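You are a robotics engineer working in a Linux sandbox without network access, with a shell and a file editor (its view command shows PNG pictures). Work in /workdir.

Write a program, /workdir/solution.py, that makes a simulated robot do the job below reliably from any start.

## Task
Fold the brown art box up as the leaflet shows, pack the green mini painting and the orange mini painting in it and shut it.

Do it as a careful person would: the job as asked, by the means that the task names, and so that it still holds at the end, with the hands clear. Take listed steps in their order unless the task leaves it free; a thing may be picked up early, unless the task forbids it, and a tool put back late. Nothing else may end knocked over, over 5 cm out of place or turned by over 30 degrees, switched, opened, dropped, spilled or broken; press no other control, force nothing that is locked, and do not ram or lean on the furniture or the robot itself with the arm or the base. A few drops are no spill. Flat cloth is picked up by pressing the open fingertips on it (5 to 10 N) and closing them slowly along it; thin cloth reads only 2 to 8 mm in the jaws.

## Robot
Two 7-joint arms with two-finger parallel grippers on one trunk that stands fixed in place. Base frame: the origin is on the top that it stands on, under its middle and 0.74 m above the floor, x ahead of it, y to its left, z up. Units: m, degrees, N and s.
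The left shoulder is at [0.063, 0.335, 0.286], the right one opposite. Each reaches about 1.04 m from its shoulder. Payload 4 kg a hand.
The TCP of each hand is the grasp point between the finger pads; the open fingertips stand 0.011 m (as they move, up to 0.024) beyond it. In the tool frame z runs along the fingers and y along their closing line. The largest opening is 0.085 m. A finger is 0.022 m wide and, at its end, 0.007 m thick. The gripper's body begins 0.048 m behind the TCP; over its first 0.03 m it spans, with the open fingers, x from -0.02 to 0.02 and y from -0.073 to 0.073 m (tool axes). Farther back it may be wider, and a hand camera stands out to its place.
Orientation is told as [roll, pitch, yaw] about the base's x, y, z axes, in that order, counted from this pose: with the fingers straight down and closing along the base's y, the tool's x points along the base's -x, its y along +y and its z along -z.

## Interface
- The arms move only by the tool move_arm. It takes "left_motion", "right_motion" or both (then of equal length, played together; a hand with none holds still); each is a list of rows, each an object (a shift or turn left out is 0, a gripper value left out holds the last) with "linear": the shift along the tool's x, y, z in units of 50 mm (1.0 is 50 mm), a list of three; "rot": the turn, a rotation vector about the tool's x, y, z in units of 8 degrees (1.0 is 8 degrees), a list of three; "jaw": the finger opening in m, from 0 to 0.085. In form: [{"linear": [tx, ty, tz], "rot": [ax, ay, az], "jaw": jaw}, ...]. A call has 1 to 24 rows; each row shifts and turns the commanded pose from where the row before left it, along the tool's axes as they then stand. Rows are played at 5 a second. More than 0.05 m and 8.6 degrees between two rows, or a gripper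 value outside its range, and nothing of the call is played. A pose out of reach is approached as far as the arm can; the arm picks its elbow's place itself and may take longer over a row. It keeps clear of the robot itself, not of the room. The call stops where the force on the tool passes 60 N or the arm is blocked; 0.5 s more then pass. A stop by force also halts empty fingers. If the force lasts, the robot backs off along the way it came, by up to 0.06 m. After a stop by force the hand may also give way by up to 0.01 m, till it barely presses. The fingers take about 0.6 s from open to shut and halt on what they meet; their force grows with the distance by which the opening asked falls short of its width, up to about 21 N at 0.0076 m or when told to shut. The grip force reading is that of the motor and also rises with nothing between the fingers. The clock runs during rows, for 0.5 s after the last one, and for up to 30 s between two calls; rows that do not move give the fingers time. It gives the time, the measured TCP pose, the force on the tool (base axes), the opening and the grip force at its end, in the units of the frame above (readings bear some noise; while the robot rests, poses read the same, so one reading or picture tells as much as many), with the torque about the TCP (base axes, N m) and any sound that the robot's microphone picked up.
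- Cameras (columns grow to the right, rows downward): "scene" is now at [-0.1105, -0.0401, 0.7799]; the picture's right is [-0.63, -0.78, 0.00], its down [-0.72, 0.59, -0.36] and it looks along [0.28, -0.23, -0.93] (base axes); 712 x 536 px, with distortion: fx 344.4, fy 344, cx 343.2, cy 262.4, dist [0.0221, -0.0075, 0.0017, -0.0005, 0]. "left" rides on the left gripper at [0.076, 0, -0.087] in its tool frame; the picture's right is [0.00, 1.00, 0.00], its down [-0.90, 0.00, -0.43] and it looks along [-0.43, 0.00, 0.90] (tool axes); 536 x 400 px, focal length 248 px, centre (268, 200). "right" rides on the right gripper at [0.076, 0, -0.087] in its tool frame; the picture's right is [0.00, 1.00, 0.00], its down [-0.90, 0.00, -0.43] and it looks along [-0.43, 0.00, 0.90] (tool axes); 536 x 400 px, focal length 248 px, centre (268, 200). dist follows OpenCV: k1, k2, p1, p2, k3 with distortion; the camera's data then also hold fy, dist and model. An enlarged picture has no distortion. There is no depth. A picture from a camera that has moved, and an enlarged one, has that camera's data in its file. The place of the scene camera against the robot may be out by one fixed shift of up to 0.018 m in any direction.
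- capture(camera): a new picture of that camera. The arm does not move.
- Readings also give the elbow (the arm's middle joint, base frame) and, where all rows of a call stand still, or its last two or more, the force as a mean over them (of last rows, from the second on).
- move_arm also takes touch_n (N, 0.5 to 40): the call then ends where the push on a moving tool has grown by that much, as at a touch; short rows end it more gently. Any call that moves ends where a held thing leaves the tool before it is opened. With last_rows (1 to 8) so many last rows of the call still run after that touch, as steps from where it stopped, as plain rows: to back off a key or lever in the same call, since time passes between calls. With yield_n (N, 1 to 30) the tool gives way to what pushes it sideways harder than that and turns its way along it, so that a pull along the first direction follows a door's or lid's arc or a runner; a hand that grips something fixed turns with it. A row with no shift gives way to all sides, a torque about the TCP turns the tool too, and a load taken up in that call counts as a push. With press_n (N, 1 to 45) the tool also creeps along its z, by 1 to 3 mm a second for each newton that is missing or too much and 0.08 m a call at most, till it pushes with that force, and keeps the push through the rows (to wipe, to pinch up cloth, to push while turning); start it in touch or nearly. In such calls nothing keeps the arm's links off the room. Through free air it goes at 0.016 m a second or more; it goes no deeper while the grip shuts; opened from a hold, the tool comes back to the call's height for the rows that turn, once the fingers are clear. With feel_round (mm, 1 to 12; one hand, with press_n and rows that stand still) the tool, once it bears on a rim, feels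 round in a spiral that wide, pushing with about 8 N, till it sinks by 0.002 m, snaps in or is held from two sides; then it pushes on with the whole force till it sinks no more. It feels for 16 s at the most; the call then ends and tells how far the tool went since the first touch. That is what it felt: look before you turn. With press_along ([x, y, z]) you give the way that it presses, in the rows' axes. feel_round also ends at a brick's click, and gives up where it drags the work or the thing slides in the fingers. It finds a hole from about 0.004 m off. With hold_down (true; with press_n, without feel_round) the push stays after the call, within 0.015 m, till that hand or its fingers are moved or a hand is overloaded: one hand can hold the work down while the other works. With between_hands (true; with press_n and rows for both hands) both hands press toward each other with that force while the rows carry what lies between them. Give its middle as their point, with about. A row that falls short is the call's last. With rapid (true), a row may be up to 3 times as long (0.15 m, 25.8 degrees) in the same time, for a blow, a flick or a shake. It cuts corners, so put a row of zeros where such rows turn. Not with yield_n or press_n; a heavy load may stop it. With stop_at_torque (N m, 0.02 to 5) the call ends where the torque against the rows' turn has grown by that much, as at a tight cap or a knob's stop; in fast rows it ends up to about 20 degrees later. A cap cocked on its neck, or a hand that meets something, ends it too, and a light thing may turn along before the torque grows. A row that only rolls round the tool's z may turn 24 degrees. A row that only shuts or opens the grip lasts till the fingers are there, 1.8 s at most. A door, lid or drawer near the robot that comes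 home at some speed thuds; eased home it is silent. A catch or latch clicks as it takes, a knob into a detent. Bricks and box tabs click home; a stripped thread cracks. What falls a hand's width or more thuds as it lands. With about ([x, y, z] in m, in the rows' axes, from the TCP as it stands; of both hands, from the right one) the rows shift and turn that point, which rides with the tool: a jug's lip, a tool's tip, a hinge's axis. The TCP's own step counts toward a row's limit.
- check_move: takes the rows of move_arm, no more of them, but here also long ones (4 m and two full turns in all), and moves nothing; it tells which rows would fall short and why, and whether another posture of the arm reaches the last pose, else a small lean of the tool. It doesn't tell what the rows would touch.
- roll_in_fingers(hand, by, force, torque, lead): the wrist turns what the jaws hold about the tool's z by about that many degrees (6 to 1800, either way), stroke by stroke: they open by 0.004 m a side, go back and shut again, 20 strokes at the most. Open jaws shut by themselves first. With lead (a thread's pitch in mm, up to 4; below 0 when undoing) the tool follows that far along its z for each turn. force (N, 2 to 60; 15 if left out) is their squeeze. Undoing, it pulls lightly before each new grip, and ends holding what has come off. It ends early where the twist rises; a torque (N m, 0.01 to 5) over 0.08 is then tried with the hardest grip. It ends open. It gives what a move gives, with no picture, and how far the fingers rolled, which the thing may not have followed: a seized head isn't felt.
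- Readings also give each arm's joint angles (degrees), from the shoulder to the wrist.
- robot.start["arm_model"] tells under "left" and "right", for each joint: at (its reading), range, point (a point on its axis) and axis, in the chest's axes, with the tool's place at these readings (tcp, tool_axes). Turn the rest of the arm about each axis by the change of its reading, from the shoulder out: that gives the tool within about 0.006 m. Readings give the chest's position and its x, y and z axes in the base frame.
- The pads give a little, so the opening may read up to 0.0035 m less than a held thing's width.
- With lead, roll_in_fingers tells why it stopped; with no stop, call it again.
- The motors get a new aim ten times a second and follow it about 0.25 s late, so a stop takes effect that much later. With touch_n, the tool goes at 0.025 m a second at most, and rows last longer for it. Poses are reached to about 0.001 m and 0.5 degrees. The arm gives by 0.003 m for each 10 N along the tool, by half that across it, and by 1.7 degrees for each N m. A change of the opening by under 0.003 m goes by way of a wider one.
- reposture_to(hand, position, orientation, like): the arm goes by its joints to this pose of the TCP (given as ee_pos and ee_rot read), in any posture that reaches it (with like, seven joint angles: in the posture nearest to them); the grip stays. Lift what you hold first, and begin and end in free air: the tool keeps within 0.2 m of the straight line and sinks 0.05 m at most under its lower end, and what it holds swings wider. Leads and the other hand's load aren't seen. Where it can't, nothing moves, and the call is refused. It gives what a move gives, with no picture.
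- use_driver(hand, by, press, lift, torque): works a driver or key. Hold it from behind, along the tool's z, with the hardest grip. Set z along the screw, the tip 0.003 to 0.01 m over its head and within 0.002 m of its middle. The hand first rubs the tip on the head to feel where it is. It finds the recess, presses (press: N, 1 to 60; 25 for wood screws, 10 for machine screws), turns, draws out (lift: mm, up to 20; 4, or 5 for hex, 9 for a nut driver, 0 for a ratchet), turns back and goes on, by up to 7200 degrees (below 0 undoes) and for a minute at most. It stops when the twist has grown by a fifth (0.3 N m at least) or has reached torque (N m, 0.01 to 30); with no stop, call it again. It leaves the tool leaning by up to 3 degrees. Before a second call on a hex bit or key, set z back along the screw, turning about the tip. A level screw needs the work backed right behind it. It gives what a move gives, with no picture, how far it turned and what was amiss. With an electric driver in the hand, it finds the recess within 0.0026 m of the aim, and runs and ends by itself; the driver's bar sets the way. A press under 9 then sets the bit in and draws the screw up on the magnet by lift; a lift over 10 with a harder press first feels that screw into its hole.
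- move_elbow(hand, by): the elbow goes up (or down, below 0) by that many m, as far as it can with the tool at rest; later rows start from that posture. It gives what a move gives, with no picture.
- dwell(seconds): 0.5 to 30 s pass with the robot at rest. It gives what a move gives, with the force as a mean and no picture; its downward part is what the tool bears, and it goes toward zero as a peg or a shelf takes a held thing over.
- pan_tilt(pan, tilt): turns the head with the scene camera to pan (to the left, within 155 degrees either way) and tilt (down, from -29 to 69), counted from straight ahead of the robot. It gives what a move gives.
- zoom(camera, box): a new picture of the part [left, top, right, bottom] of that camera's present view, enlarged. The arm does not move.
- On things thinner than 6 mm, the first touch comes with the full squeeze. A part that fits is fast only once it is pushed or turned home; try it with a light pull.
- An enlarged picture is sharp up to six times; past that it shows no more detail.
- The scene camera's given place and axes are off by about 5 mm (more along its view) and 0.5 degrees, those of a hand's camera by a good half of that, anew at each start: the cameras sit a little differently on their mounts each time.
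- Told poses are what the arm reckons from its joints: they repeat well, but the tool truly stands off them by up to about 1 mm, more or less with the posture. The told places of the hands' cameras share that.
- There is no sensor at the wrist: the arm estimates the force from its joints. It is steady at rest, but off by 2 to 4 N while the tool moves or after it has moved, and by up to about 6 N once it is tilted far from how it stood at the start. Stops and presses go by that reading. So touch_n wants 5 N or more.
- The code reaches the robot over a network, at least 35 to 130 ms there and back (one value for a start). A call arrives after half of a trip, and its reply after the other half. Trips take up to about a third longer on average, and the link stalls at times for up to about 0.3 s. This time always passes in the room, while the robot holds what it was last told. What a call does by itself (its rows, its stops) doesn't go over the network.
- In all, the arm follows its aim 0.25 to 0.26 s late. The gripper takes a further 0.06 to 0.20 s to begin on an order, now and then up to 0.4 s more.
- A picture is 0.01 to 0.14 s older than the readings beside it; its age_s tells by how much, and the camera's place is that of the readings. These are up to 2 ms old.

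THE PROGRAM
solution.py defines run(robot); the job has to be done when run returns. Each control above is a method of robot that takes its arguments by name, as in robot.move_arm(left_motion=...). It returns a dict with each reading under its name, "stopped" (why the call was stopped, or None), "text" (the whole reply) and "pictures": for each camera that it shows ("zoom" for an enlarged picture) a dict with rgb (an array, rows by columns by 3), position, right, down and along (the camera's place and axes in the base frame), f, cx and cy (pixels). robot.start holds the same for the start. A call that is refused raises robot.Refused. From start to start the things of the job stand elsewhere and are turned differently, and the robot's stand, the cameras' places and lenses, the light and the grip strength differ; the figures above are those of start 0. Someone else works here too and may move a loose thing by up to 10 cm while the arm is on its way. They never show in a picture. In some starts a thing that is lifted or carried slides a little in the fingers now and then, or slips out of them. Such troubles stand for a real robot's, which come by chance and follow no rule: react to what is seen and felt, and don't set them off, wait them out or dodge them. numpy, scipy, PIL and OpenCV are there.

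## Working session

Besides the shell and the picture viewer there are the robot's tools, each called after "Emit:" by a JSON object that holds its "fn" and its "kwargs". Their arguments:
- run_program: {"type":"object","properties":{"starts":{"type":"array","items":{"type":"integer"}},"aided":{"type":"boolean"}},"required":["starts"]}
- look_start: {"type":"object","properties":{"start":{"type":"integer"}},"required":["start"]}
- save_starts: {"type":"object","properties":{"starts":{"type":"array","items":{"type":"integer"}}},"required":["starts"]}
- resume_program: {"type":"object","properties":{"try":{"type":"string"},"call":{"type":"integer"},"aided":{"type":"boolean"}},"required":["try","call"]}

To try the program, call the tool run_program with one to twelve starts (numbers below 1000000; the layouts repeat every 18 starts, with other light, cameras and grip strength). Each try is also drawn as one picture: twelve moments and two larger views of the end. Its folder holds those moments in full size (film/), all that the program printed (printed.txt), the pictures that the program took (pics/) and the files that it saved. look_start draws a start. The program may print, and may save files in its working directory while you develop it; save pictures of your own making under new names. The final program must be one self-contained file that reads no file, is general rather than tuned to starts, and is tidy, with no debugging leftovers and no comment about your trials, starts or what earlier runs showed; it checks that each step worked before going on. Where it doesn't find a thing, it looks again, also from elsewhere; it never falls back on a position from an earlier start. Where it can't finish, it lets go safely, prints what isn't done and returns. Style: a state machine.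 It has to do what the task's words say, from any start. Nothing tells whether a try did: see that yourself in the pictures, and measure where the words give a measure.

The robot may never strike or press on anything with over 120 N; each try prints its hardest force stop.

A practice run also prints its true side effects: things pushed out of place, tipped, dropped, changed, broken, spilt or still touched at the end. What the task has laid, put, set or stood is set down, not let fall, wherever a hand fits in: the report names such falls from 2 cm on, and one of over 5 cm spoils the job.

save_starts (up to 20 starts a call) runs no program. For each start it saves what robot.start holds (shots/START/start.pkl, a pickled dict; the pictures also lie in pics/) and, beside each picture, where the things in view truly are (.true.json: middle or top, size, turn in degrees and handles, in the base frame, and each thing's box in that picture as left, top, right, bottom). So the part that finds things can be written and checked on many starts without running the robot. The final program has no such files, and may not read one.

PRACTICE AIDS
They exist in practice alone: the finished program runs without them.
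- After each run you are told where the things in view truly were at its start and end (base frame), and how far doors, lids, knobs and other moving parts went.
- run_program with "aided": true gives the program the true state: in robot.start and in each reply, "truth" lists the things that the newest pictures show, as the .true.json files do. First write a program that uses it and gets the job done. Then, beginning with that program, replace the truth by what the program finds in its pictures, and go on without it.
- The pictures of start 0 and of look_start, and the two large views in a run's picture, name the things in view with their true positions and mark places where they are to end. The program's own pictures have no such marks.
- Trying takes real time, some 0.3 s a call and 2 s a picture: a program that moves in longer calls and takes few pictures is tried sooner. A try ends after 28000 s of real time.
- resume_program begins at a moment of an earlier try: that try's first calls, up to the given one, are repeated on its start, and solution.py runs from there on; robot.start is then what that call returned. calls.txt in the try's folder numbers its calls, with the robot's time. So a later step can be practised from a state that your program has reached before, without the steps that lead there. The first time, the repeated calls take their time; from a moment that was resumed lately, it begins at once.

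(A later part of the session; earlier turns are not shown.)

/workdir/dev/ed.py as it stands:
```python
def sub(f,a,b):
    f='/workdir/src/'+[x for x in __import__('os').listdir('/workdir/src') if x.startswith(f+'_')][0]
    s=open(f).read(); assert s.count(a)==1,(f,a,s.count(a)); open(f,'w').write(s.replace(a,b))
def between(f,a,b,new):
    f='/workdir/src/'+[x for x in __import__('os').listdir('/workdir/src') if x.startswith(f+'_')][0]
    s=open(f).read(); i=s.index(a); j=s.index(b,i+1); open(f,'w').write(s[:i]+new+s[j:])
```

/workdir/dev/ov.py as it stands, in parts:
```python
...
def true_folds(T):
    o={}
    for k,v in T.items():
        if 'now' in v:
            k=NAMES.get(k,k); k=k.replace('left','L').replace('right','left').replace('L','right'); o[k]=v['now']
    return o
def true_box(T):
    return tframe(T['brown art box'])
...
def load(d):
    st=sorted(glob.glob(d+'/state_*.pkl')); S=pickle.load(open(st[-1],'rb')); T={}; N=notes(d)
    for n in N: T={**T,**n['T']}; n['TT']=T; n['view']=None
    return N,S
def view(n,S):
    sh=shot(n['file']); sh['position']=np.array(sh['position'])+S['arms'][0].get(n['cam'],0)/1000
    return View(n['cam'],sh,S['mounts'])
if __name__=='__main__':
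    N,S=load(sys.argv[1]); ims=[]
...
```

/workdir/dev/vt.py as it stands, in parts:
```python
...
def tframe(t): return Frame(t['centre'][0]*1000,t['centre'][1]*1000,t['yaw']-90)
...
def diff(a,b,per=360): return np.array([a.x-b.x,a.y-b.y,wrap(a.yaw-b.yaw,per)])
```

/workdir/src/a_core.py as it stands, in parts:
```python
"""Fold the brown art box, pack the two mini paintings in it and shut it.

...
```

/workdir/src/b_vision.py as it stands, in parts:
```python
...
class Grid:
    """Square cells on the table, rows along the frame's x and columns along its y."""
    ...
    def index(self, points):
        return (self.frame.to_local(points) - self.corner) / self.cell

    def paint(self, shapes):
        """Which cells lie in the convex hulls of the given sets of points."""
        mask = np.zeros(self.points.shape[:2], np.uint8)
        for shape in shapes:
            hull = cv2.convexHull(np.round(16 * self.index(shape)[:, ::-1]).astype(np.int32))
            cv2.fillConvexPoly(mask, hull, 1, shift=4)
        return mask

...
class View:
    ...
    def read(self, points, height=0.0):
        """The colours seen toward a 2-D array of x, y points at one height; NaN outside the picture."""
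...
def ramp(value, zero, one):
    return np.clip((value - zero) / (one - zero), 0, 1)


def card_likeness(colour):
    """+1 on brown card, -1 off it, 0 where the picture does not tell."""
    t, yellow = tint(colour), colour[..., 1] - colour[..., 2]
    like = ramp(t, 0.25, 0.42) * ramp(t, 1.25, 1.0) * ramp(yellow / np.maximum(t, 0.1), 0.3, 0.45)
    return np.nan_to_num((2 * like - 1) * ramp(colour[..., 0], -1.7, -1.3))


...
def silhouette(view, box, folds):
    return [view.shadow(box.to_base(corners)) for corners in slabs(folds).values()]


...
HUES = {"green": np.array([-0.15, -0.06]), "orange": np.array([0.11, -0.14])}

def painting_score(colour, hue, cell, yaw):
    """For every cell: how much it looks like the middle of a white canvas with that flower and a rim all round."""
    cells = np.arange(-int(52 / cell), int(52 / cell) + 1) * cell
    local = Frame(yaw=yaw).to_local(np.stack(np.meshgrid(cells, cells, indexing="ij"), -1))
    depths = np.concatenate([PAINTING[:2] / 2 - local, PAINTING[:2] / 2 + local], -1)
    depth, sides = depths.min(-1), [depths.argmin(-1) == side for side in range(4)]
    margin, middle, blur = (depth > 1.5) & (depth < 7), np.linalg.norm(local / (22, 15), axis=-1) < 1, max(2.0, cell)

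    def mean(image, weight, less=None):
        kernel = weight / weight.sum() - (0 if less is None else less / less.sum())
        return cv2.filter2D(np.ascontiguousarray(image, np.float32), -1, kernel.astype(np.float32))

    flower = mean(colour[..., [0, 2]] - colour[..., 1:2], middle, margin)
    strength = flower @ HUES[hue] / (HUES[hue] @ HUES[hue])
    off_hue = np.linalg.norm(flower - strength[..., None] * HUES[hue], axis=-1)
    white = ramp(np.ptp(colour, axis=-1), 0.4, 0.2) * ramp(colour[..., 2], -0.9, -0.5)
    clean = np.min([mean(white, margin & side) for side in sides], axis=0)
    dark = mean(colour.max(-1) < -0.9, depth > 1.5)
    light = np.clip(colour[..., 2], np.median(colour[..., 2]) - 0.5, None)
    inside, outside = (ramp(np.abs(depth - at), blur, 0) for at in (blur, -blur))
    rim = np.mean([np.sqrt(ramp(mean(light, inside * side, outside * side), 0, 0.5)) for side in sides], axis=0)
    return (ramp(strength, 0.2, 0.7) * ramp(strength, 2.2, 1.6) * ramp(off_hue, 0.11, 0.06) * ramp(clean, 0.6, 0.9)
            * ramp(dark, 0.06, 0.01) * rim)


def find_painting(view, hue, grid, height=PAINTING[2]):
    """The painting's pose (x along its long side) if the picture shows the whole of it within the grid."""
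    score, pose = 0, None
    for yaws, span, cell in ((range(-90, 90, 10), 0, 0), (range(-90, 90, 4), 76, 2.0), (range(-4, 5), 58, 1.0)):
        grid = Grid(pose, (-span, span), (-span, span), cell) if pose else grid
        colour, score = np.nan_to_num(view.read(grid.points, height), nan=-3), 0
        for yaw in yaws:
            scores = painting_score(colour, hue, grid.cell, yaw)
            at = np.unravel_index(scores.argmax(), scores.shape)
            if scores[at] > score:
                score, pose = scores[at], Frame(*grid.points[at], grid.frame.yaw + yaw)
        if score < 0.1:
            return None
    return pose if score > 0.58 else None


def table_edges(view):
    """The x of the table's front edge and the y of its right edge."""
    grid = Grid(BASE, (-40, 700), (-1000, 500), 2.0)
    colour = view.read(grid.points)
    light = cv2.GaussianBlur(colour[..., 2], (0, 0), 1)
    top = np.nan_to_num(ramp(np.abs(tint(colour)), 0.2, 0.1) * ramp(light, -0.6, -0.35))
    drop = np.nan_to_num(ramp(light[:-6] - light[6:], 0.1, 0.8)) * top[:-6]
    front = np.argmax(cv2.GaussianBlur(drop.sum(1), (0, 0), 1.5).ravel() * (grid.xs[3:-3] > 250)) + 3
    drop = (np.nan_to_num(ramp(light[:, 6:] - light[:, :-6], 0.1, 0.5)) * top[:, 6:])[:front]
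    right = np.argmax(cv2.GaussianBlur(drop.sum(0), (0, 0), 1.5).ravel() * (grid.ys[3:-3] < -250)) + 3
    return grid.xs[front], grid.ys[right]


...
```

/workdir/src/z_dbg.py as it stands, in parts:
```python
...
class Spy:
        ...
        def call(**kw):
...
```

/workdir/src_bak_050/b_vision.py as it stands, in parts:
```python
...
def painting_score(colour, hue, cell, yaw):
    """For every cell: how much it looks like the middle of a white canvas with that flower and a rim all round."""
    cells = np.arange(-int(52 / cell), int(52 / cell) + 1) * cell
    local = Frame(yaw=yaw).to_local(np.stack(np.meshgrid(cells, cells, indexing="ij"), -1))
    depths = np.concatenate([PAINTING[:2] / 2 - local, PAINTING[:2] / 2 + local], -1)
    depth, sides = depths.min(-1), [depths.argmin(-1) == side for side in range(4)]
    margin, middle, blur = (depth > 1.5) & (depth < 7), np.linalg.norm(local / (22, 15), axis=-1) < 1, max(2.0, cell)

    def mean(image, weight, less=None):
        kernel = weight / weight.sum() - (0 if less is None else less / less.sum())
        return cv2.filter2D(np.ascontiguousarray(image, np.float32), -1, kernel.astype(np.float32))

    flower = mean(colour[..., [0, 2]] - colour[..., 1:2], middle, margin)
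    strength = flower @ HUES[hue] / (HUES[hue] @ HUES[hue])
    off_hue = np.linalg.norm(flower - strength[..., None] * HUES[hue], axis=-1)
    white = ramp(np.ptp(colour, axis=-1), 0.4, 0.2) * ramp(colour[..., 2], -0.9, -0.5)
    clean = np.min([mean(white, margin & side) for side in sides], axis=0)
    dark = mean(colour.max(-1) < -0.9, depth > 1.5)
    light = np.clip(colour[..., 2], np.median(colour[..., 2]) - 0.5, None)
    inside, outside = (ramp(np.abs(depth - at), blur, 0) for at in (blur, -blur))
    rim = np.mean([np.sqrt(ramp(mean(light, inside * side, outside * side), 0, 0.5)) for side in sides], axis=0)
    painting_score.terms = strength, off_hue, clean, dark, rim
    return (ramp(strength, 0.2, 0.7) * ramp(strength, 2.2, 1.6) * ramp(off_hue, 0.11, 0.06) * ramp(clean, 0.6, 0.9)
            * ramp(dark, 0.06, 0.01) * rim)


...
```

```bash
cd /workdir; cat > /tmp/t.py <<'E'
import sys; sys.argv=['x']
exec(open('/workdir/dev/ov.py').read().split("if __name__")[0])
ims=[]
for d,c in (('runs/053_start19',227),('runs/053_start33',230)):
    N,S=load(d); n=min(N,key=lambda n:abs(n['call']-c)); v=view(n,S); box=true_box(n['TT']); F=true_folds(n['TT'])
    grid = Grid(box, (-400, 260), (-200, 200), 1.0); card = card_likeness(v.read(grid.points))
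    print([int(np.sum(card * grid.paint(silhouette(v, box, {**F, 'flap': a})))) for a in range(0,101,10)])
    im=cv2.imread(n['file']); ims.append(np.hstack([im,cv2.cvtColor(cv2.resize(((card.T[::-1,::-1]+1)*127).astype(np.uint8),(660,400)),cv2.COLOR_GRAY2BGR)]))
cv2.imwrite('/tmp/m.png',np.vstack(ims))
E
python3 /tmp/t.py; sed -n '28,42p' runs/053_start36/moves.txt | sed -E 's/ F\[[^]]*\]//g' | cut -c1-230
```

```text
[49740, 49577, 49408, 49366, 49565, 49796, 49550, 49181, 48700, 48202, 47560]
[40109, 39689, 39518, 39482, 39564, 39921, 40171, 40016, 39741, 39468, 39027]
51 107 place_blank:1274>make_room:1217>park:1226>hover:1094>find_loose:686>look_down:629>fly:261>reposture:252 | l [400.  379.6 261.2] w85.1 | r [ 370.4 -199.9  230.4] w84.7 || J [ 13   8  24 107  -4  66  13] [ 13  10 -11 112   2 
54 113 place_blank:1259>inspect:1557>inspect:672>look_down:629>fly:258>travel:239 | l [400.  379.6 261.2] w85.1 | r [ 232.3 -245.8  231.1] w84.7 || J [ 13   8  24 107  -4  66  13] [  21    3   -5  122    0   72 -116]
56 118 place_blank:1274>make_room:1217>park:1222>rest:633>fly:258>travel:239 | l [399.9 379.7 261.2] w85.1 | r [ 420.8 -559.6  260. ] w84.7 || J [ 12   8  24 107  -4  66  13] [-64  26 -47  91  19  72  14]
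59 122 place_blank:1274>make_room:1217>park:1226>hover:1092>travel:239 | l [209.2 -30.3 118. ] w85.1 | r [ 420.7 -559.7  260.1] w84.7 || J [  78   26   14  113  -10   42 -113] [-64  26 -47  91  19  72  14]
63 131 place_blank:1274>make_room:1217>park:1226>hover:1094>find_loose:691>rest:633>fly:258>travel:239 | l [400.  379.7 262. ] w85.1 | r [ 420.7 -559.7  260.1] w84.7 || J [ 14   8  26 107  -4  66  14] [-64  26 -47  91  19  72  14]
64 134 place_blank:1274>make_room:1217>park:1226>hover:1094>find_loose:686>look_down:629>fly:258>travel:239 | l [399.9 379.7 260.7] w85.1 | r [ 369.7 -200.1  231.8] w84.7 || J [ 14   8  26 108  -4  65  13] [-22  16 -54 110  14  61
65 137 place_blank:1274>make_room:1217>park:1226>hover:1094>find_loose:686>look_down:629>fly:261>reposture:252 | l [399.9 379.7 260.7] w85.1 | r [ 370.3 -200.5  231.1] w84.7 || J [ 14   8  26 108  -4  65  13] [ 12  10 -12 111   3 
68 143 place_blank:1259>inspect:1557>inspect:672>look_down:629>fly:258>travel:239 | l [399.9 379.7 260.7] w85.1 | r [ 231.9 -244.4  230.5] w84.7 || J [ 14   8  26 108  -4  65  13] [  20    3   -6  122    0   72 -117]
70 148 place_blank:1274>make_room:1217>park:1222>rest:633>fly:258>travel:239 | l [399.9 379.7 260.7] w85.1 | r [ 419.4 -559.2  260. ] w84.7 || J [ 14   8  26 108  -4  65  13] [-64  25 -46  92  19  72  14]
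73 152 place_blank:1274>make_room:1217>park:1226>hover:1092>travel:239 | l [209.  -30.9 117.3] w85.1 | r [ 419.4 -559.2  260. ] w84.7 || J [  80   26   17  114  -11   42 -112] [-64  25 -46  92  19  72  14]
77 160 place_blank:1274>make_room:1217>park:1226>hover:1094>find_loose:691>rest:633>fly:258>travel:239 | l [400.2 380.1 261.5] w85.1 | r [ 419.4 -559.1  260. ] w84.7 || J [ 16   8  28 108  -4  65  14] [-64  25 -46  92  19  72  14]
78 163 place_blank:1274>make_room:1217>park:1226>hover:1094>find_loose:686>look_down:629>fly:258>travel:239 | l [400.1 380.2 261.5] w85.1 | r [ 370.2 -198.7  231.6] w84.7 || J [ 16   8  28 108  -4  65  14] [-20  16 -53 110  14  61
79 166 place_blank:1274>make_room:1217>park:1226>hover:1094>find_loose:686>look_down:629>fly:261>reposture:252 | l [400.1 380.1 261.5] w85.1 | r [ 370.1 -199.3  230.4] w84.7 || J [ 16   8  28 108  -4  65  14] [ 13  10 -11 111   2 
82 173 place_blank:1259>inspect:1557>inspect:672>look_down:629>fly:258>travel:239 | l [400.1 380.1 261.5] w85.1 | r [ 232.  -245.2  230.9] w84.7 || J [ 16   8  28 108  -4  65  14] [  21    3   -6  122    0   72 -117]
84 177 place_blank:1274>make_room:1217>park:1222>rest:633>fly:258>travel:239 | l [400.1 380.  261.5] w85.1 | r [ 420.5 -560.   262.5] w84.7 || J [ 16   8  28 108  -4  65  14] [-65  26 -48  91  20  72  14]
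```

View /tmp/m.png

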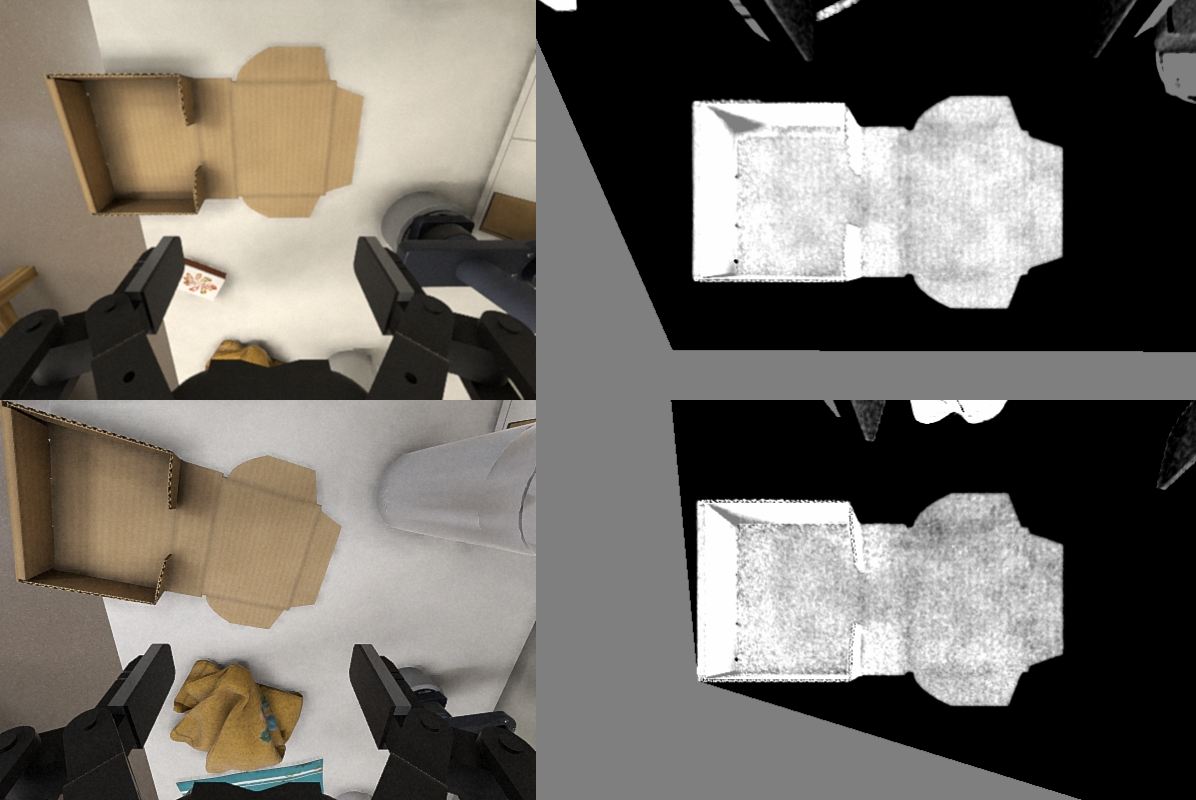

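```bash
cd /workdir; cat > dev/pq.py <<'E'
"painting detector terms: pq.py run hue call..."
import sys
exec(open('/workdir/dev/ov.py').read().split("if __name__")[0])
_s=open('/workdir/src/b_vision.py').read(); _s=_s[_s.index('def painting_score'):_s.index('def table_edges')]
exec(_s.replace("    return (ramp(strength","    painting_score.terms = strength, off_hue, clean, dark, rim\n    return (ramp(strength").replace("        if score < 0.1:","        find_painting.score=score; find_painting.pose=pose\n        if score < 0.1:"))
def terms(v,hue,t,h=16):
    g=Grid(t,(-58,58),(-58,58),1.0); s=painting_score(np.nan_to_num(v.read(g.points,h),nan=-3),hue,1.0,0)
    w=s[52:65,52:65]; at=np.add(np.unravel_index(w.argmax(),w.shape),52) if w.max()>0 else (58,58)
    return w.max(),np.array([x[tuple(at)] for x in painting_score.terms])
if __name__=='__main__':
    N,S=load(sys.argv[1]); hue=sys.argv[2]; ims=[]
    for n in N:
        if int(sys.argv[3])<=n['call']<=int(sys.argv[4]):
            v=view(n,S); t=tframe(n['TT'][hue+' mini painting']); r=find_painting(v,hue,Grid(t,(-170,170),(-170,170),2.0))
            print(n['call'],n['cam'],n['where'].split('>')[-2],'true',t,'| found',r,round(float(find_painting.score),2),'| terms',*terms(v,hue,t))
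            ims.append(cv2.resize(cv2.imread(n['file']),(536,400)))
    ims+=[ims[0]*0]*(-len(ims)%3); cv2.imwrite('/tmp/m.png',np.vstack([np.hstack(ims[i:i+3]) for i in range(0,len(ims),3)]))
E
python3 dev/pq.py runs/053_start36 orange 54 69
```

```text
55 right look_down:630 true (205.0, -31.0) mm, 55.0 degrees | found (208.6, -31.1) mm, 55.0 degrees 0.8 | terms 0.7990008592605591 [0.87 0.04 0.97 0.   0.8 ]
60 left hover:1093 true (205.0, -31.0) mm, 55.0 degrees | found None 0.37 | terms 0.28849393786227934 [1.93 0.03 0.91 0.   0.63]
61 scene find_loose:686 true (205.0, -31.0) mm, 55.0 degrees | found None 0.25 | terms 0.0 [0.63 0.03 0.16 0.15 0.43]
62 scene find_loose:687 true (205.0, -31.0) mm, 55.0 degrees | found None 0.25 | terms 0.0 [0.62 0.03 0.16 0.15 0.44]
66 right look_down:630 true (205.0, -31.0) mm, 55.0 degrees | found None 0.19 | terms 0.0 [0.02 0.   0.2  0.53 0.25]
67 scene find_loose:687 true (205.0, -31.0) mm, 55.0 degrees | found (203.7, -27.7) mm, 54.0 degrees 0.69 | terms 0.6896151304244995 [0.91 0.01 1.   0.   0.69]
69 right look_down:630 true (205.0, -31.0) mm, 55.0 degrees | found (208.6, -31.1) mm, 54.0 degrees 0.8 | terms 0.7994256019592285 [0.82 0.04 0.97 0.   0.8 ]
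```

View /tmp/m.png

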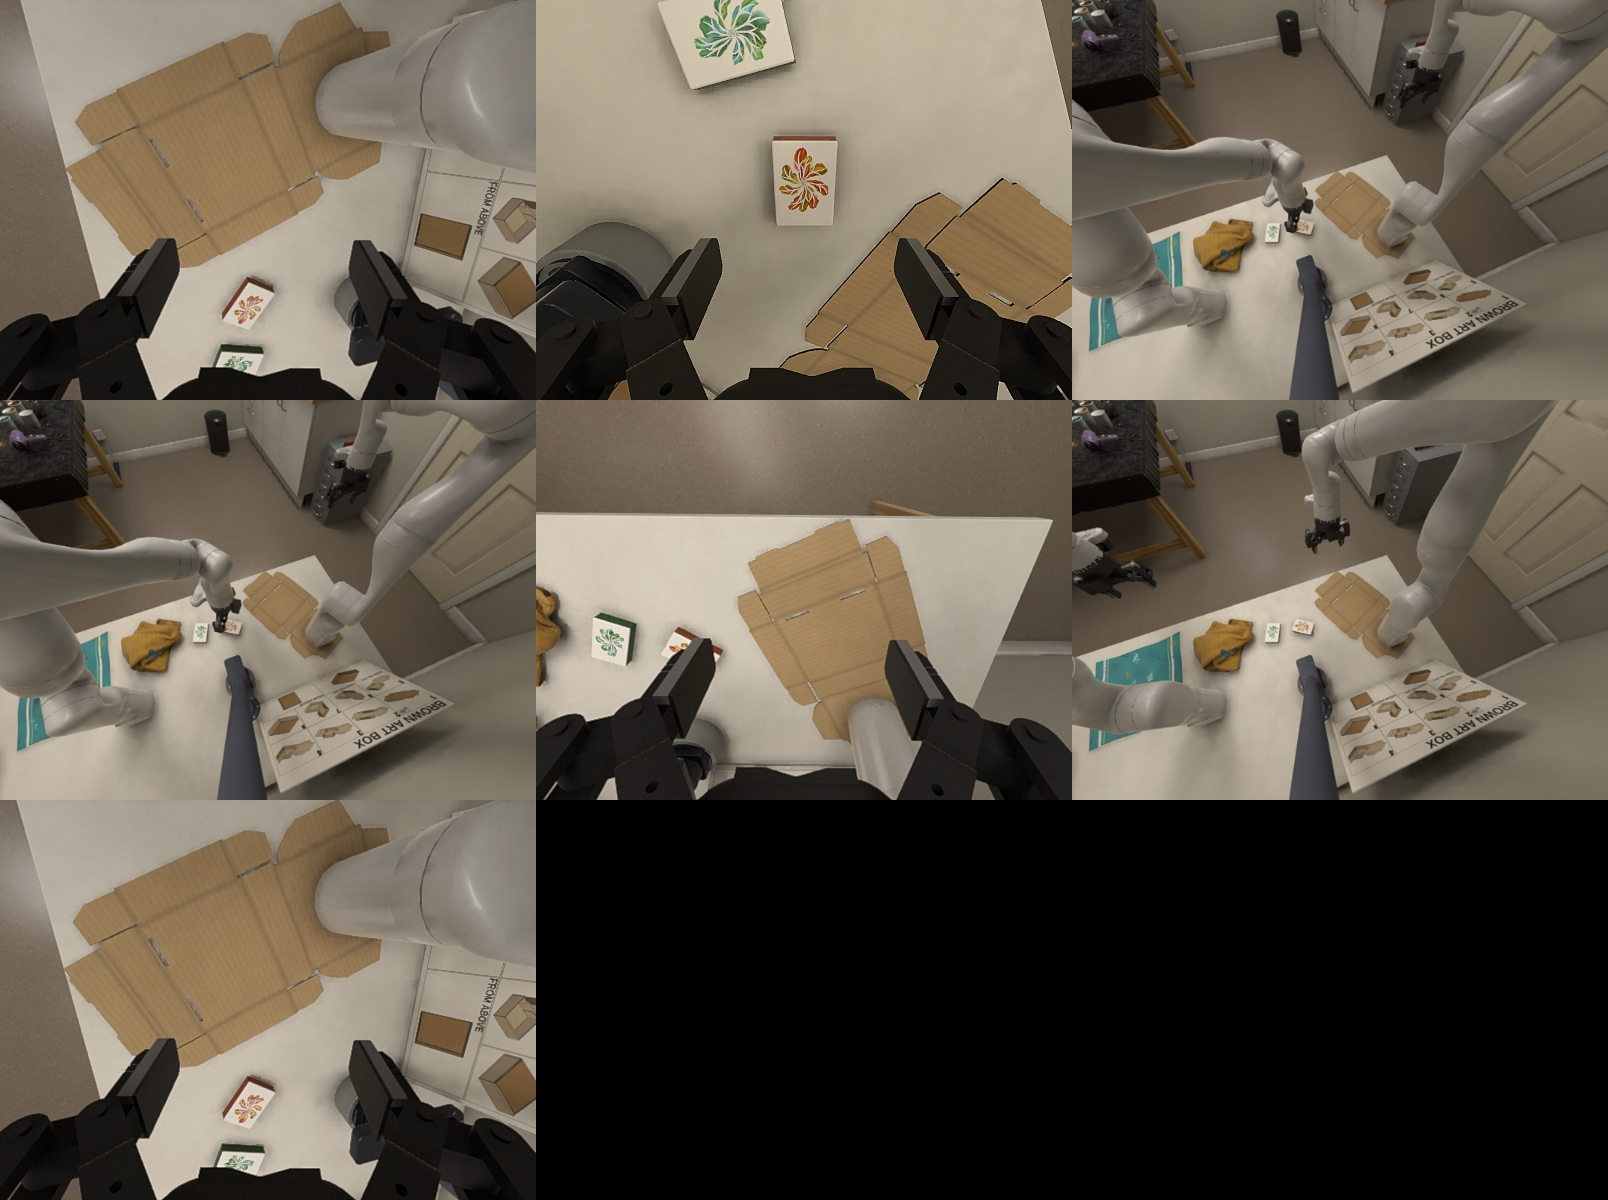

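```bash
cd /workdir; python3 - <<'E'
exec(open('/workdir/dev/ed.py').read())
sub('b','ramp(strength, 2.2, 1.6)','ramp(strength, 3.2, 2.6)')
E
cat > /tmp/t.py <<'E'
import sys
exec(open('/workdir/dev/pq.py').read().split("if __name__=='__main__':\n    N,S")[0])
rows=[]
for d in sorted(glob.glob('runs/05[13]_*')):
    N,S=load(d); seen=set()
    for n in N:
        w=n['where']; kind='hover' if 'hover' in w and 'find_loose' not in w else 'box' if w.split(':')[0]=='pack' and 'inspect' in w else 'scene' if n['cam']=='scene' and 'find_loose' in w else None
        if not kind or (n['call']>70 and d.endswith('36')): continue
        v=view(n,S)
        for hue in HUES:
            T=n['T'].get(hue+' mini painting')
            if not T: continue
            t=tframe(T); z=T['centre'][2]*1000+8
            if (kind=='box')!=(z>17.5): continue
            if kind=='hover' and np.linalg.norm(np.array(n['position'][:2])*1000-t.origin[:2])>150: continue
            s,tm=terms(v,hue,t,z)
            g=Grid(t,(-170,170),(-170,170),2.0); col=np.nan_to_num(v.read(g.points,z),nan=-3); far=np.linalg.norm(g.points-t.origin[:2],axis=-1)>40
            fp=max((painting_score(col,hue,2.0,y)*far).max() for y in range(-90,90,15))
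            r=find_painting(v,hue,Grid(t,(-80,80),(-80,80),2.0),z)
            rows.append((kind,hue,d[-2:],n['call'],float(find_painting.score),fp,*tm,*(diff(r,t,180) if r else [np.nan]*3)))
for k in ('hover','box','scene'):
    for hue in HUES:
        R=[r for r in rows if r[:2]==(k,hue)]; A=np.array([r[4:] for r in R],float); print(k,hue,len(R),'\n  min',np.nanmin(A,0),'\n  max',np.nanmax(A,0))
        for r in R:
            if r[4]<0.66 and k!='scene': print('     low',r[2:4],np.array(r[4:]))
        if k=='scene': print('     missed',sum(r[4]<.58 for r in R))
E
python3 /tmp/t.py
```

```text
hover green 26 
  min [ 0.42  0.    0.61  0.    0.62 -0.    0.21 -1.83 -2.09 -1.  ] 
  max [0.93 0.54 1.56 0.05 1.   0.05 0.93 2.26 1.89 1.  ]
     low ('36', 33) [0.42 0.02 0.64 0.02 0.62 0.05 0.22  nan  nan  nan]
     low ('36', 46) [0.43 0.01 0.63 0.02 0.62 0.05 0.22  nan  nan  nan]
     low ('36', 60) [0.44 0.01 0.61 0.02 0.64 0.04 0.21  nan  nan  nan]
hover orange 28 
  min [ 0.77  0.    0.81  0.    0.93 -0.    0.77 -1.36 -1.5  -1.  ] 
  max [0.94 0.44 2.08 0.04 0.98 0.   0.94 3.88 2.6  1.  ]
box green 44 
  min [ 0.    0.   -0.16  0.    0.79 -0.    0.67 -2.1  -2.   -7.  ] 
  max [1.   0.03 1.07 0.06 1.   0.01 1.   3.   2.09 5.  ]
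     low ('28', 347) [ 0.    0.   -0.16  0.06  0.79  0.01  0.67   nan   nan   nan]
box orange 13 
  min [ 0.75  0.01  0.58  0.    0.94 -0.    1.   -1.1  -2.   -6.  ] 
  max [1.   0.18 1.1  0.04 1.   0.   1.   2.   1.   2.  ]
scene green 49 
  min [ 0.    0.   -0.02  0.01  0.68 -0.    0.   -3.53 -3.21 -2.  ] 
  max [0.78 0.   1.09 0.03 1.   0.   0.77 5.93 8.07 1.  ]
     missed 8
scene orange 50 
  min [ 0.25  0.    0.62  0.    0.15 -0.    0.36 -3.4  -5.33 -1.  ] 
  max [0.87 0.18 1.24 0.04 1.   0.15 0.87 9.21 3.33 2.  ]
     missed 6
```

```bash
cd /workdir && wc -l src/*.py && cat src/f_job.py
```

```text
  275 src/a_core.py
  315 src/b_vision.py
  115 src/c_bench.py
  283 src/d_fold.py
  172 src/e_carry.py
  332 src/f_job.py
   97 src/z_dbg.py
 1589 total
# ---------------------------------------------------------------- room on the table

# Rectangles in the box frame: the flat blank, and what the fingers and a camera need around it.
BLANK = [((-268, -67), (162, 67)), ((-227, -107), (0, 107)), ((-114, -120), (119, 120))]
TRAY_ROOM = BLANK + [((-25, -152), (25, 152))]
LID_ROOM = [((-305, -80), (70, 80)), ((-230, -140), (-110, 140))]
BACK_ROOM = [((-270, -80), (70, 80))]
# For each stage: how far the box stands back from the table's edge, and the room that it needs
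# clear of other things and of the robot's own posts.
STAGES = {
    "tray": (78, BLANK + [((-115, -165), (115, 165))], TRAY),
    "lid": (35, LID_ROOM, LID_ROOM + [((-385, -50), (-270, 50))]),
    "back": (35, BACK_ROOM, BACK_ROOM + [((-385, -45), (-270, 45))]),
}


def swung(box, angle):
    """The blank turned about the point that stays put when a front ear is pushed sideways."""
    return box.child(-190, 0, angle).child(190)


def blank_course(box, angle, shift, share):
    """The room swept when the blank is dragged by a share of the shift, swung round, and dragged on."""
    def moved(by, k):
        frame = swung(box, by)
        return Frame(frame.x + k * shift[0], frame.y + k * shift[1], frame.yaw)

    stages = [(0, k) for k in np.linspace(0, share, 6)] + [(a, share) for a in np.linspace(0, angle, 6)]
    stages += [(angle, k) for k in np.linspace(share, 1, 6)]
    finger = moved(0, share).child(80, -np.sign(angle) * 132), [((-15, -12), (15, 12))]
    return [(moved(*stage), BLANK) for stage in stages] + [finger]


# ---------------------------------------------------------------- the job


class Job(Carrier):
    """The states. Each looks first, does what is still missing, and returns the name of the next one."""

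    def site(self, setback, room, high_room):
        """The pose at the table's front edge, as near the robot's middle as may be, that leaves room to work."""
        choices = sorted(product(range(-115, -460, -5), range(0, -25, -3)), key=lambda c: -c[0] - 4 * c[1])
        for y, yaw in choices:
            frame = Frame(self.front_edge - setback, y, yaw)
            if room_gap([(frame, room)], self.clutter) > 25 and room_gap([(frame, high_room)], self.posts) > 4:
                return frame
        raise Trouble("there is no room to fold the box")

    def make_room(self, view, room):
        """Move a painting that lies in the room out of it; returns whether one was in the way."""
        loose = [hue for hue in SLOTS if hue not in self.checked]
        for hue in loose:
            meant = self.paintings[hue]
            self.paintings[hue] = find_painting(view, hue, Grid(meant, (-160, 160), (-160, 160), 2.0)) or meant
        for hue in loose:
            if room_gap(room, painting_points(self.paintings[hue])) < 6:
                self.park(hue, room)
                return True
        return False

    def park(self, hue, room):
        self.rest()
        needs = {"tray": BLANK, "lid": LID_ROOM, "back": BACK_ROOM, "pack": BACK_ROOM}
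        later = [(self.sites[stage], blocks) for stage, blocks in needs.items()]
        plan = self.plan_parking(hue, room + later + [(self.box, BACK_ROOM if self.tray() else BLANK)])
        if self.hover(hue, plan[0]):
            self.carry(hue, *plan)
        self.rest("left")

    def survey(self):
        """Find the blank, calibrate the right and the scene camera on it, and take stock of the table."""
        self.rest()
        scene = self.look("scene")
        rough = search_box(scene, Frame(250, -250), {}, 400, 60)
        for y in (rough.y, -150, -400):
            views = [self.look_down("right", 300, y, camera) for camera in (-90, 90)]
            self.box = rough if y == rough.y else search_box(views[0], Frame(250, y), {}, 300, 60)
            self.box = self.fit(views, calibrate=True)
            if self.box:
                break
        else:
            raise Trouble("the box was not found")
        error = self.box.origin - fit_box([scene], rough, {})[0].origin
        if np.linalg.norm(error) < 30:
            self.mounts["scene"][:3] += error @ scene.place()[1]
        self.front_edge = np.mean([table_edges(view)[0] for view in views])
        self.right_edge = table_edges(scene)[1]
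        table = Grid(BASE, (0, self.front_edge), (self.right_edge, 420), 4.0)
        known = silhouette(scene, self.box, {}) + silhouette(scene, rough, {})
        self.clutter = table.points[::2, ::2][clutter(scene, table, known)[::2, ::2] > 0]
        self.sites = {stage: self.site(*needs) for stage, needs in STAGES.items()}
        self.sites["pack"] = self.sites["back"].child(-58)
        for hue in SLOTS:
            self.find_loose(hue)
        return "place_blank"

    def place_blank(self):
        """Bring the blank to the table's front edge, with its front wall hanging over."""
        view = self.inspect()
        angle = wrap(self.sites["tray"].yaw - self.box.yaw)
        angle *= abs(angle) > 4
        shift = (self.sites["tray"].origin - swung(self.box, angle).origin)[:2]
        if not angle and abs(shift[0]) < 6 and abs(shift[1]) < 9:
            return "calibrate_left"

        def merit(share):
            course = blank_course(self.box, angle, shift, share)
            reach = np.linalg.norm(course[-1][0].origin[:2] - SHOULDER["right"])
            spared = sum(room_gap(course, painting_points(painting)) > 8 for painting in self.paintings.values())
            return min(room_gap(course, self.clutter), 30), min(reach, 230), spared, -share

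        share = max((0, 0.25, 0.5, 0.75, 1), key=merit) if angle else 1
        room = blank_course(self.box, angle, shift, share)[:None if angle else -1] + [(self.sites["tray"], TRAY_ROOM)]
        if self.make_room(view, room):
            return "place_blank"
        if angle and share * np.linalg.norm(shift) < 15:
            self.swing(np.clip(angle, -25, 25))
            self.box = swung(self.box, np.clip(angle, -25, 25))
        else:
            shift *= min(share, 150 / np.linalg.norm(shift))
            self.drag(shift)
            self.box = Frame(*self.box.origin[:2] + 0.9 * shift, self.box.yaw)
        return "place_blank"

    def calibrate_left(self):
        """Calibrate the left camera on the blank, and make the left arm agree with the right one about it."""
        self.rest("right")
        views = [self.look_down("left", self.box.x, self.box.y, camera) for camera in (-90, 90)]
        seen = self.fit(views, calibrate=True)
        if not seen:
            raise Trouble("the left camera did not find the box")
        self.withdraw()
        self.inspect()
        error = self.box.origin - seen.origin
        if np.linalg.norm(error) > 6:
            return "place_blank"
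        self.arms.bias["left"] += error
        self.arms.aim["left"] = self.arms.aim["left"]._replace(p=self.arms.aim["left"].p + error)
        return "raise_sides"

    def overbend(self, name, x, room):
        """Bend a panel unless it is seen to rest at about its angle already."""
        view, rest = self.inspect(x, {name: (0, 100)}), CREASES[name].bend.rest
        if self.folds[name] > rest - 9:
            self.checked.add(name)
            self.folds[name] = rest
        elif not self.make_room(view, [(self.box, room)]):
            self.crease(name)
            self.folds[name] = rest

    def raise_sides(self):
        for hand in SIDE:
            if f"{hand} side" not in self.checked:
                self.folds.update({f"{hand} front ear": -20, f"{hand} back ear": -20})
                self.overbend(f"{hand} side", 0, TRAY_ROOM)
                return "raise_sides"
        return "tuck_ears"

    def tuck_ears(self):
        """An ear that is not folded in sticks out beyond the box, as seen from the far side."""
        for hand in ("right", "left"):
            ears = {1: f"{hand} front ear", -1: f"{hand} back ear"}
            if f"{hand} ears" not in self.checked:
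                self.inspect(0, {name: (-35, 90) for name in ears.values()}, -90 * SIDE[hand])
                ends = [end for end in (-SIDE[hand], SIDE[hand]) if self.folds[ears[end]] < 10]
                if ends:
                    self.fold_ears(hand, ends)
                else:
                    self.checked.add(f"{hand} ears")
                self.folds.update({name: 89 for name in ears.values()})
                return "tuck_ears"
        return "lock_front"

    def lock_front(self):
        """Raise the front wall, fold the inner wall down over the ears and click its tabs into the floor."""
        self.inspect(0, {"front wall": (0, 92)})
        angle = self.folds["front wall"]
        if angle < 28:
            self.curl_front()
            self.folds.update({"front wall": 52, "wall top": 56, "inner wall": 15})
        elif angle < 82:
            self.arms.sounds = ""
            self.gather_front()
            self.click_tabs()
            self.folds.update({"front wall": 89, "wall top": 83, "inner wall": 96})
        elif self.arms.sounds.count("click") < 2 and self.tries["push"] < 1:
            self.tries["push"] += 1
            self.approach(self.on_card(self.back_hold(), 60), self.astride_front(70, 30))
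            self.press(self.back_hold(), 25)
            self.click_tabs()
        else:
            self.folds["front wall"] = 89
            return "move_forward"
        return "lock_front"

    def slide_to(self, goal, room):
        """Check that the tray stands at the goal, and slide it there if not; returns whether it did."""
        view = self.inspect(-60)
        if self.box.near(goal, 8, 3):
            return True
        ends = [(frame.x, frame.y, frame.yaw) for frame in (self.box, goal)]
        if not self.make_room(view, [(Frame(*stage), BLANK[:2]) for stage in np.linspace(*ends, 5)] + [(goal, room)]):
            self.slide(goal)
        return False

    def move_forward(self):
        """Bring the lid within both arms' reach."""
        return "crease_lid" if self.slide_to(self.sites["lid"], LID_ROOM) else "move_forward"

    def crease_lid(self):
        """Bend the flap and the wings while the lid still lies flat; the flap is then a handle."""
        for name in ("flap", "left wing", "right wing"):
            if name not in self.checked:
                self.overbend(name, -150, LID_ROOM)
                return "crease_lid"
        return "move_inward"

    def move_inward(self):
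        """Bring the box, now narrower, within the left arm's reach."""
        return "raise_back" if self.slide_to(self.sites["back"], BACK_ROOM) else "move_inward"

    def raise_back(self):
        self.inspect(-60, {"back wall": (0, 90)})
        if self.folds["back wall"] > 35:
            return "move_back"
        self.stand_back()
        self.folds.update({"back wall": 44, "lid": 3})
        return "raise_back"

    def move_back(self):
        """Stand the box wholly on the table."""
        return "pack" if self.slide_to(self.sites["pack"], BACK_ROOM) else "move_back"

    def pack(self):
        """Lay the paintings side by side in the box, or one on the other if the first leaves no room."""
        view = self.inspect()
        for hue in SLOTS:
            if self.find_packed(hue, view):
                self.checked.add(hue)
            elif hue not in self.checked and self.in_box(self.paintings[hue]):
                if self.find_packed(hue, self.inspect(camera=-self.best_side())) or self.in_box(self.find_loose(hue)):
                    self.checked.add(hue)
        hue = next((hue for hue in SLOTS if hue not in self.checked), None)
        if not self.box.near(self.sites["pack"], 30, 10):
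            return "move_back"
        if hue is None:
            return "shut"
        place, floor, first = SLOTS[hue], CARD, self.paintings["green"]
        (x, y), askew = self.box.to_local(first.origin[:2]), abs(wrap(first.yaw - self.box.yaw, 180))
        if hue == "orange" and (y > AGAINST_WALL + 5 or askew > 12):
            if askew < 25 and self.tries["nudge"] < 2:
                self.tries["nudge"] += 1
                self.nudge(x, y)
                return "pack"
            place, floor = np.clip((x, y), (-12, -28), (6, 28)), CARD + PAINTING[2]
        self.rest()
        plan = self.plan_packing(hue, self.paintings[hue], self.box, place)
        if not plan:
            self.park(hue, [])
        elif self.hover(hue, plan[0]):
            self.carry(hue, *plan, floor=floor)
        return "pack"

    def shut(self):
        self.inspect()
        self.shut_lid()
        self.folds.update({"back wall": 87, "lid": 93, "flap": 86})
        return "check_shut"

    def check_shut(self):
        """Look from the side at whether the lid stays down with the hands away."""
        self.withdraw()
        self.arms.wait(3)
        self.inspect(0, {"lid": (30, 95)})
        if self.folds["lid"] < 84:
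            return "shut"
        self.rest()
        return "done"

    def let_go(self):
        """Set down whatever is held, open the fingers and take the hands off the work."""
        arms = self.arms
        carrier, arms.carrying = arms.carrying, None
        arms.aim = {hand: arms.pose(hand) for hand in SIDE}
        for hand in ("right", "left"):
            with suppress(Trouble):
                if hand == carrier and arms.opening(hand) > 10:
                    arms.go(hand, raised(arms.aim[hand], 5 - arms.aim[hand].p[2]), step=4, touch_n=6)
            with suppress(Trouble):
                arms.go(hand, *[arms.aim[hand]._replace(jaw=min(85, arms.opening(hand) + 10))] * 3)
                arms.go(hand, raised(arms.aim[hand], max(0, 170 - arms.aim[hand].p[2])), step=25)
        for hand in ("right", "left"):
            try:
                self.rest(hand)
            except (Trouble, self.robot.Refused):
                arms.reposture(hand, REST[hand])


# Each state, how often it may be entered, and what is left undone if the job ends there.
STATES = {
    "survey": (3, "finding the things"),
    "place_blank": (20, "laying the blank ready"),
    "calibrate_left": (4, "laying the blank ready"),
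    "raise_sides": (12, "raising the sides"),
    "tuck_ears": (8, "folding the ears in"),
    "lock_front": (8, "locking the front wall"),
    "move_forward": (8, "folding the lid"),
    "crease_lid": (16, "folding the lid"),
    "move_inward": (6, "raising the back wall"),
    "raise_back": (5, "raising the back wall"),
    "move_back": (9, "packing the paintings"),
    "pack": (18, "packing the paintings"),
    "shut": (4, "shutting the lid"),
    "check_shut": (5, "shutting the lid"),
}


def run(robot):
    job, state, entries = Job(robot), "survey", Counter()
    while state != "done" and entries[state] < STATES[state][0]:
        entries[state] += 1
        try:
            state = getattr(job, state)()
        except (Trouble, robot.Refused) as trouble:
            print(f"Trouble in {state}: {trouble}")
            job.let_go()
    if state == "done":
        print("The box is folded, packed and shut.")
    else:
        job.let_go()
        undone = [task for _, task in list(STATES.values())[list(STATES).index(state):]]
        print("Not done:", ", ".join(dict.fromkeys(undone)))
```

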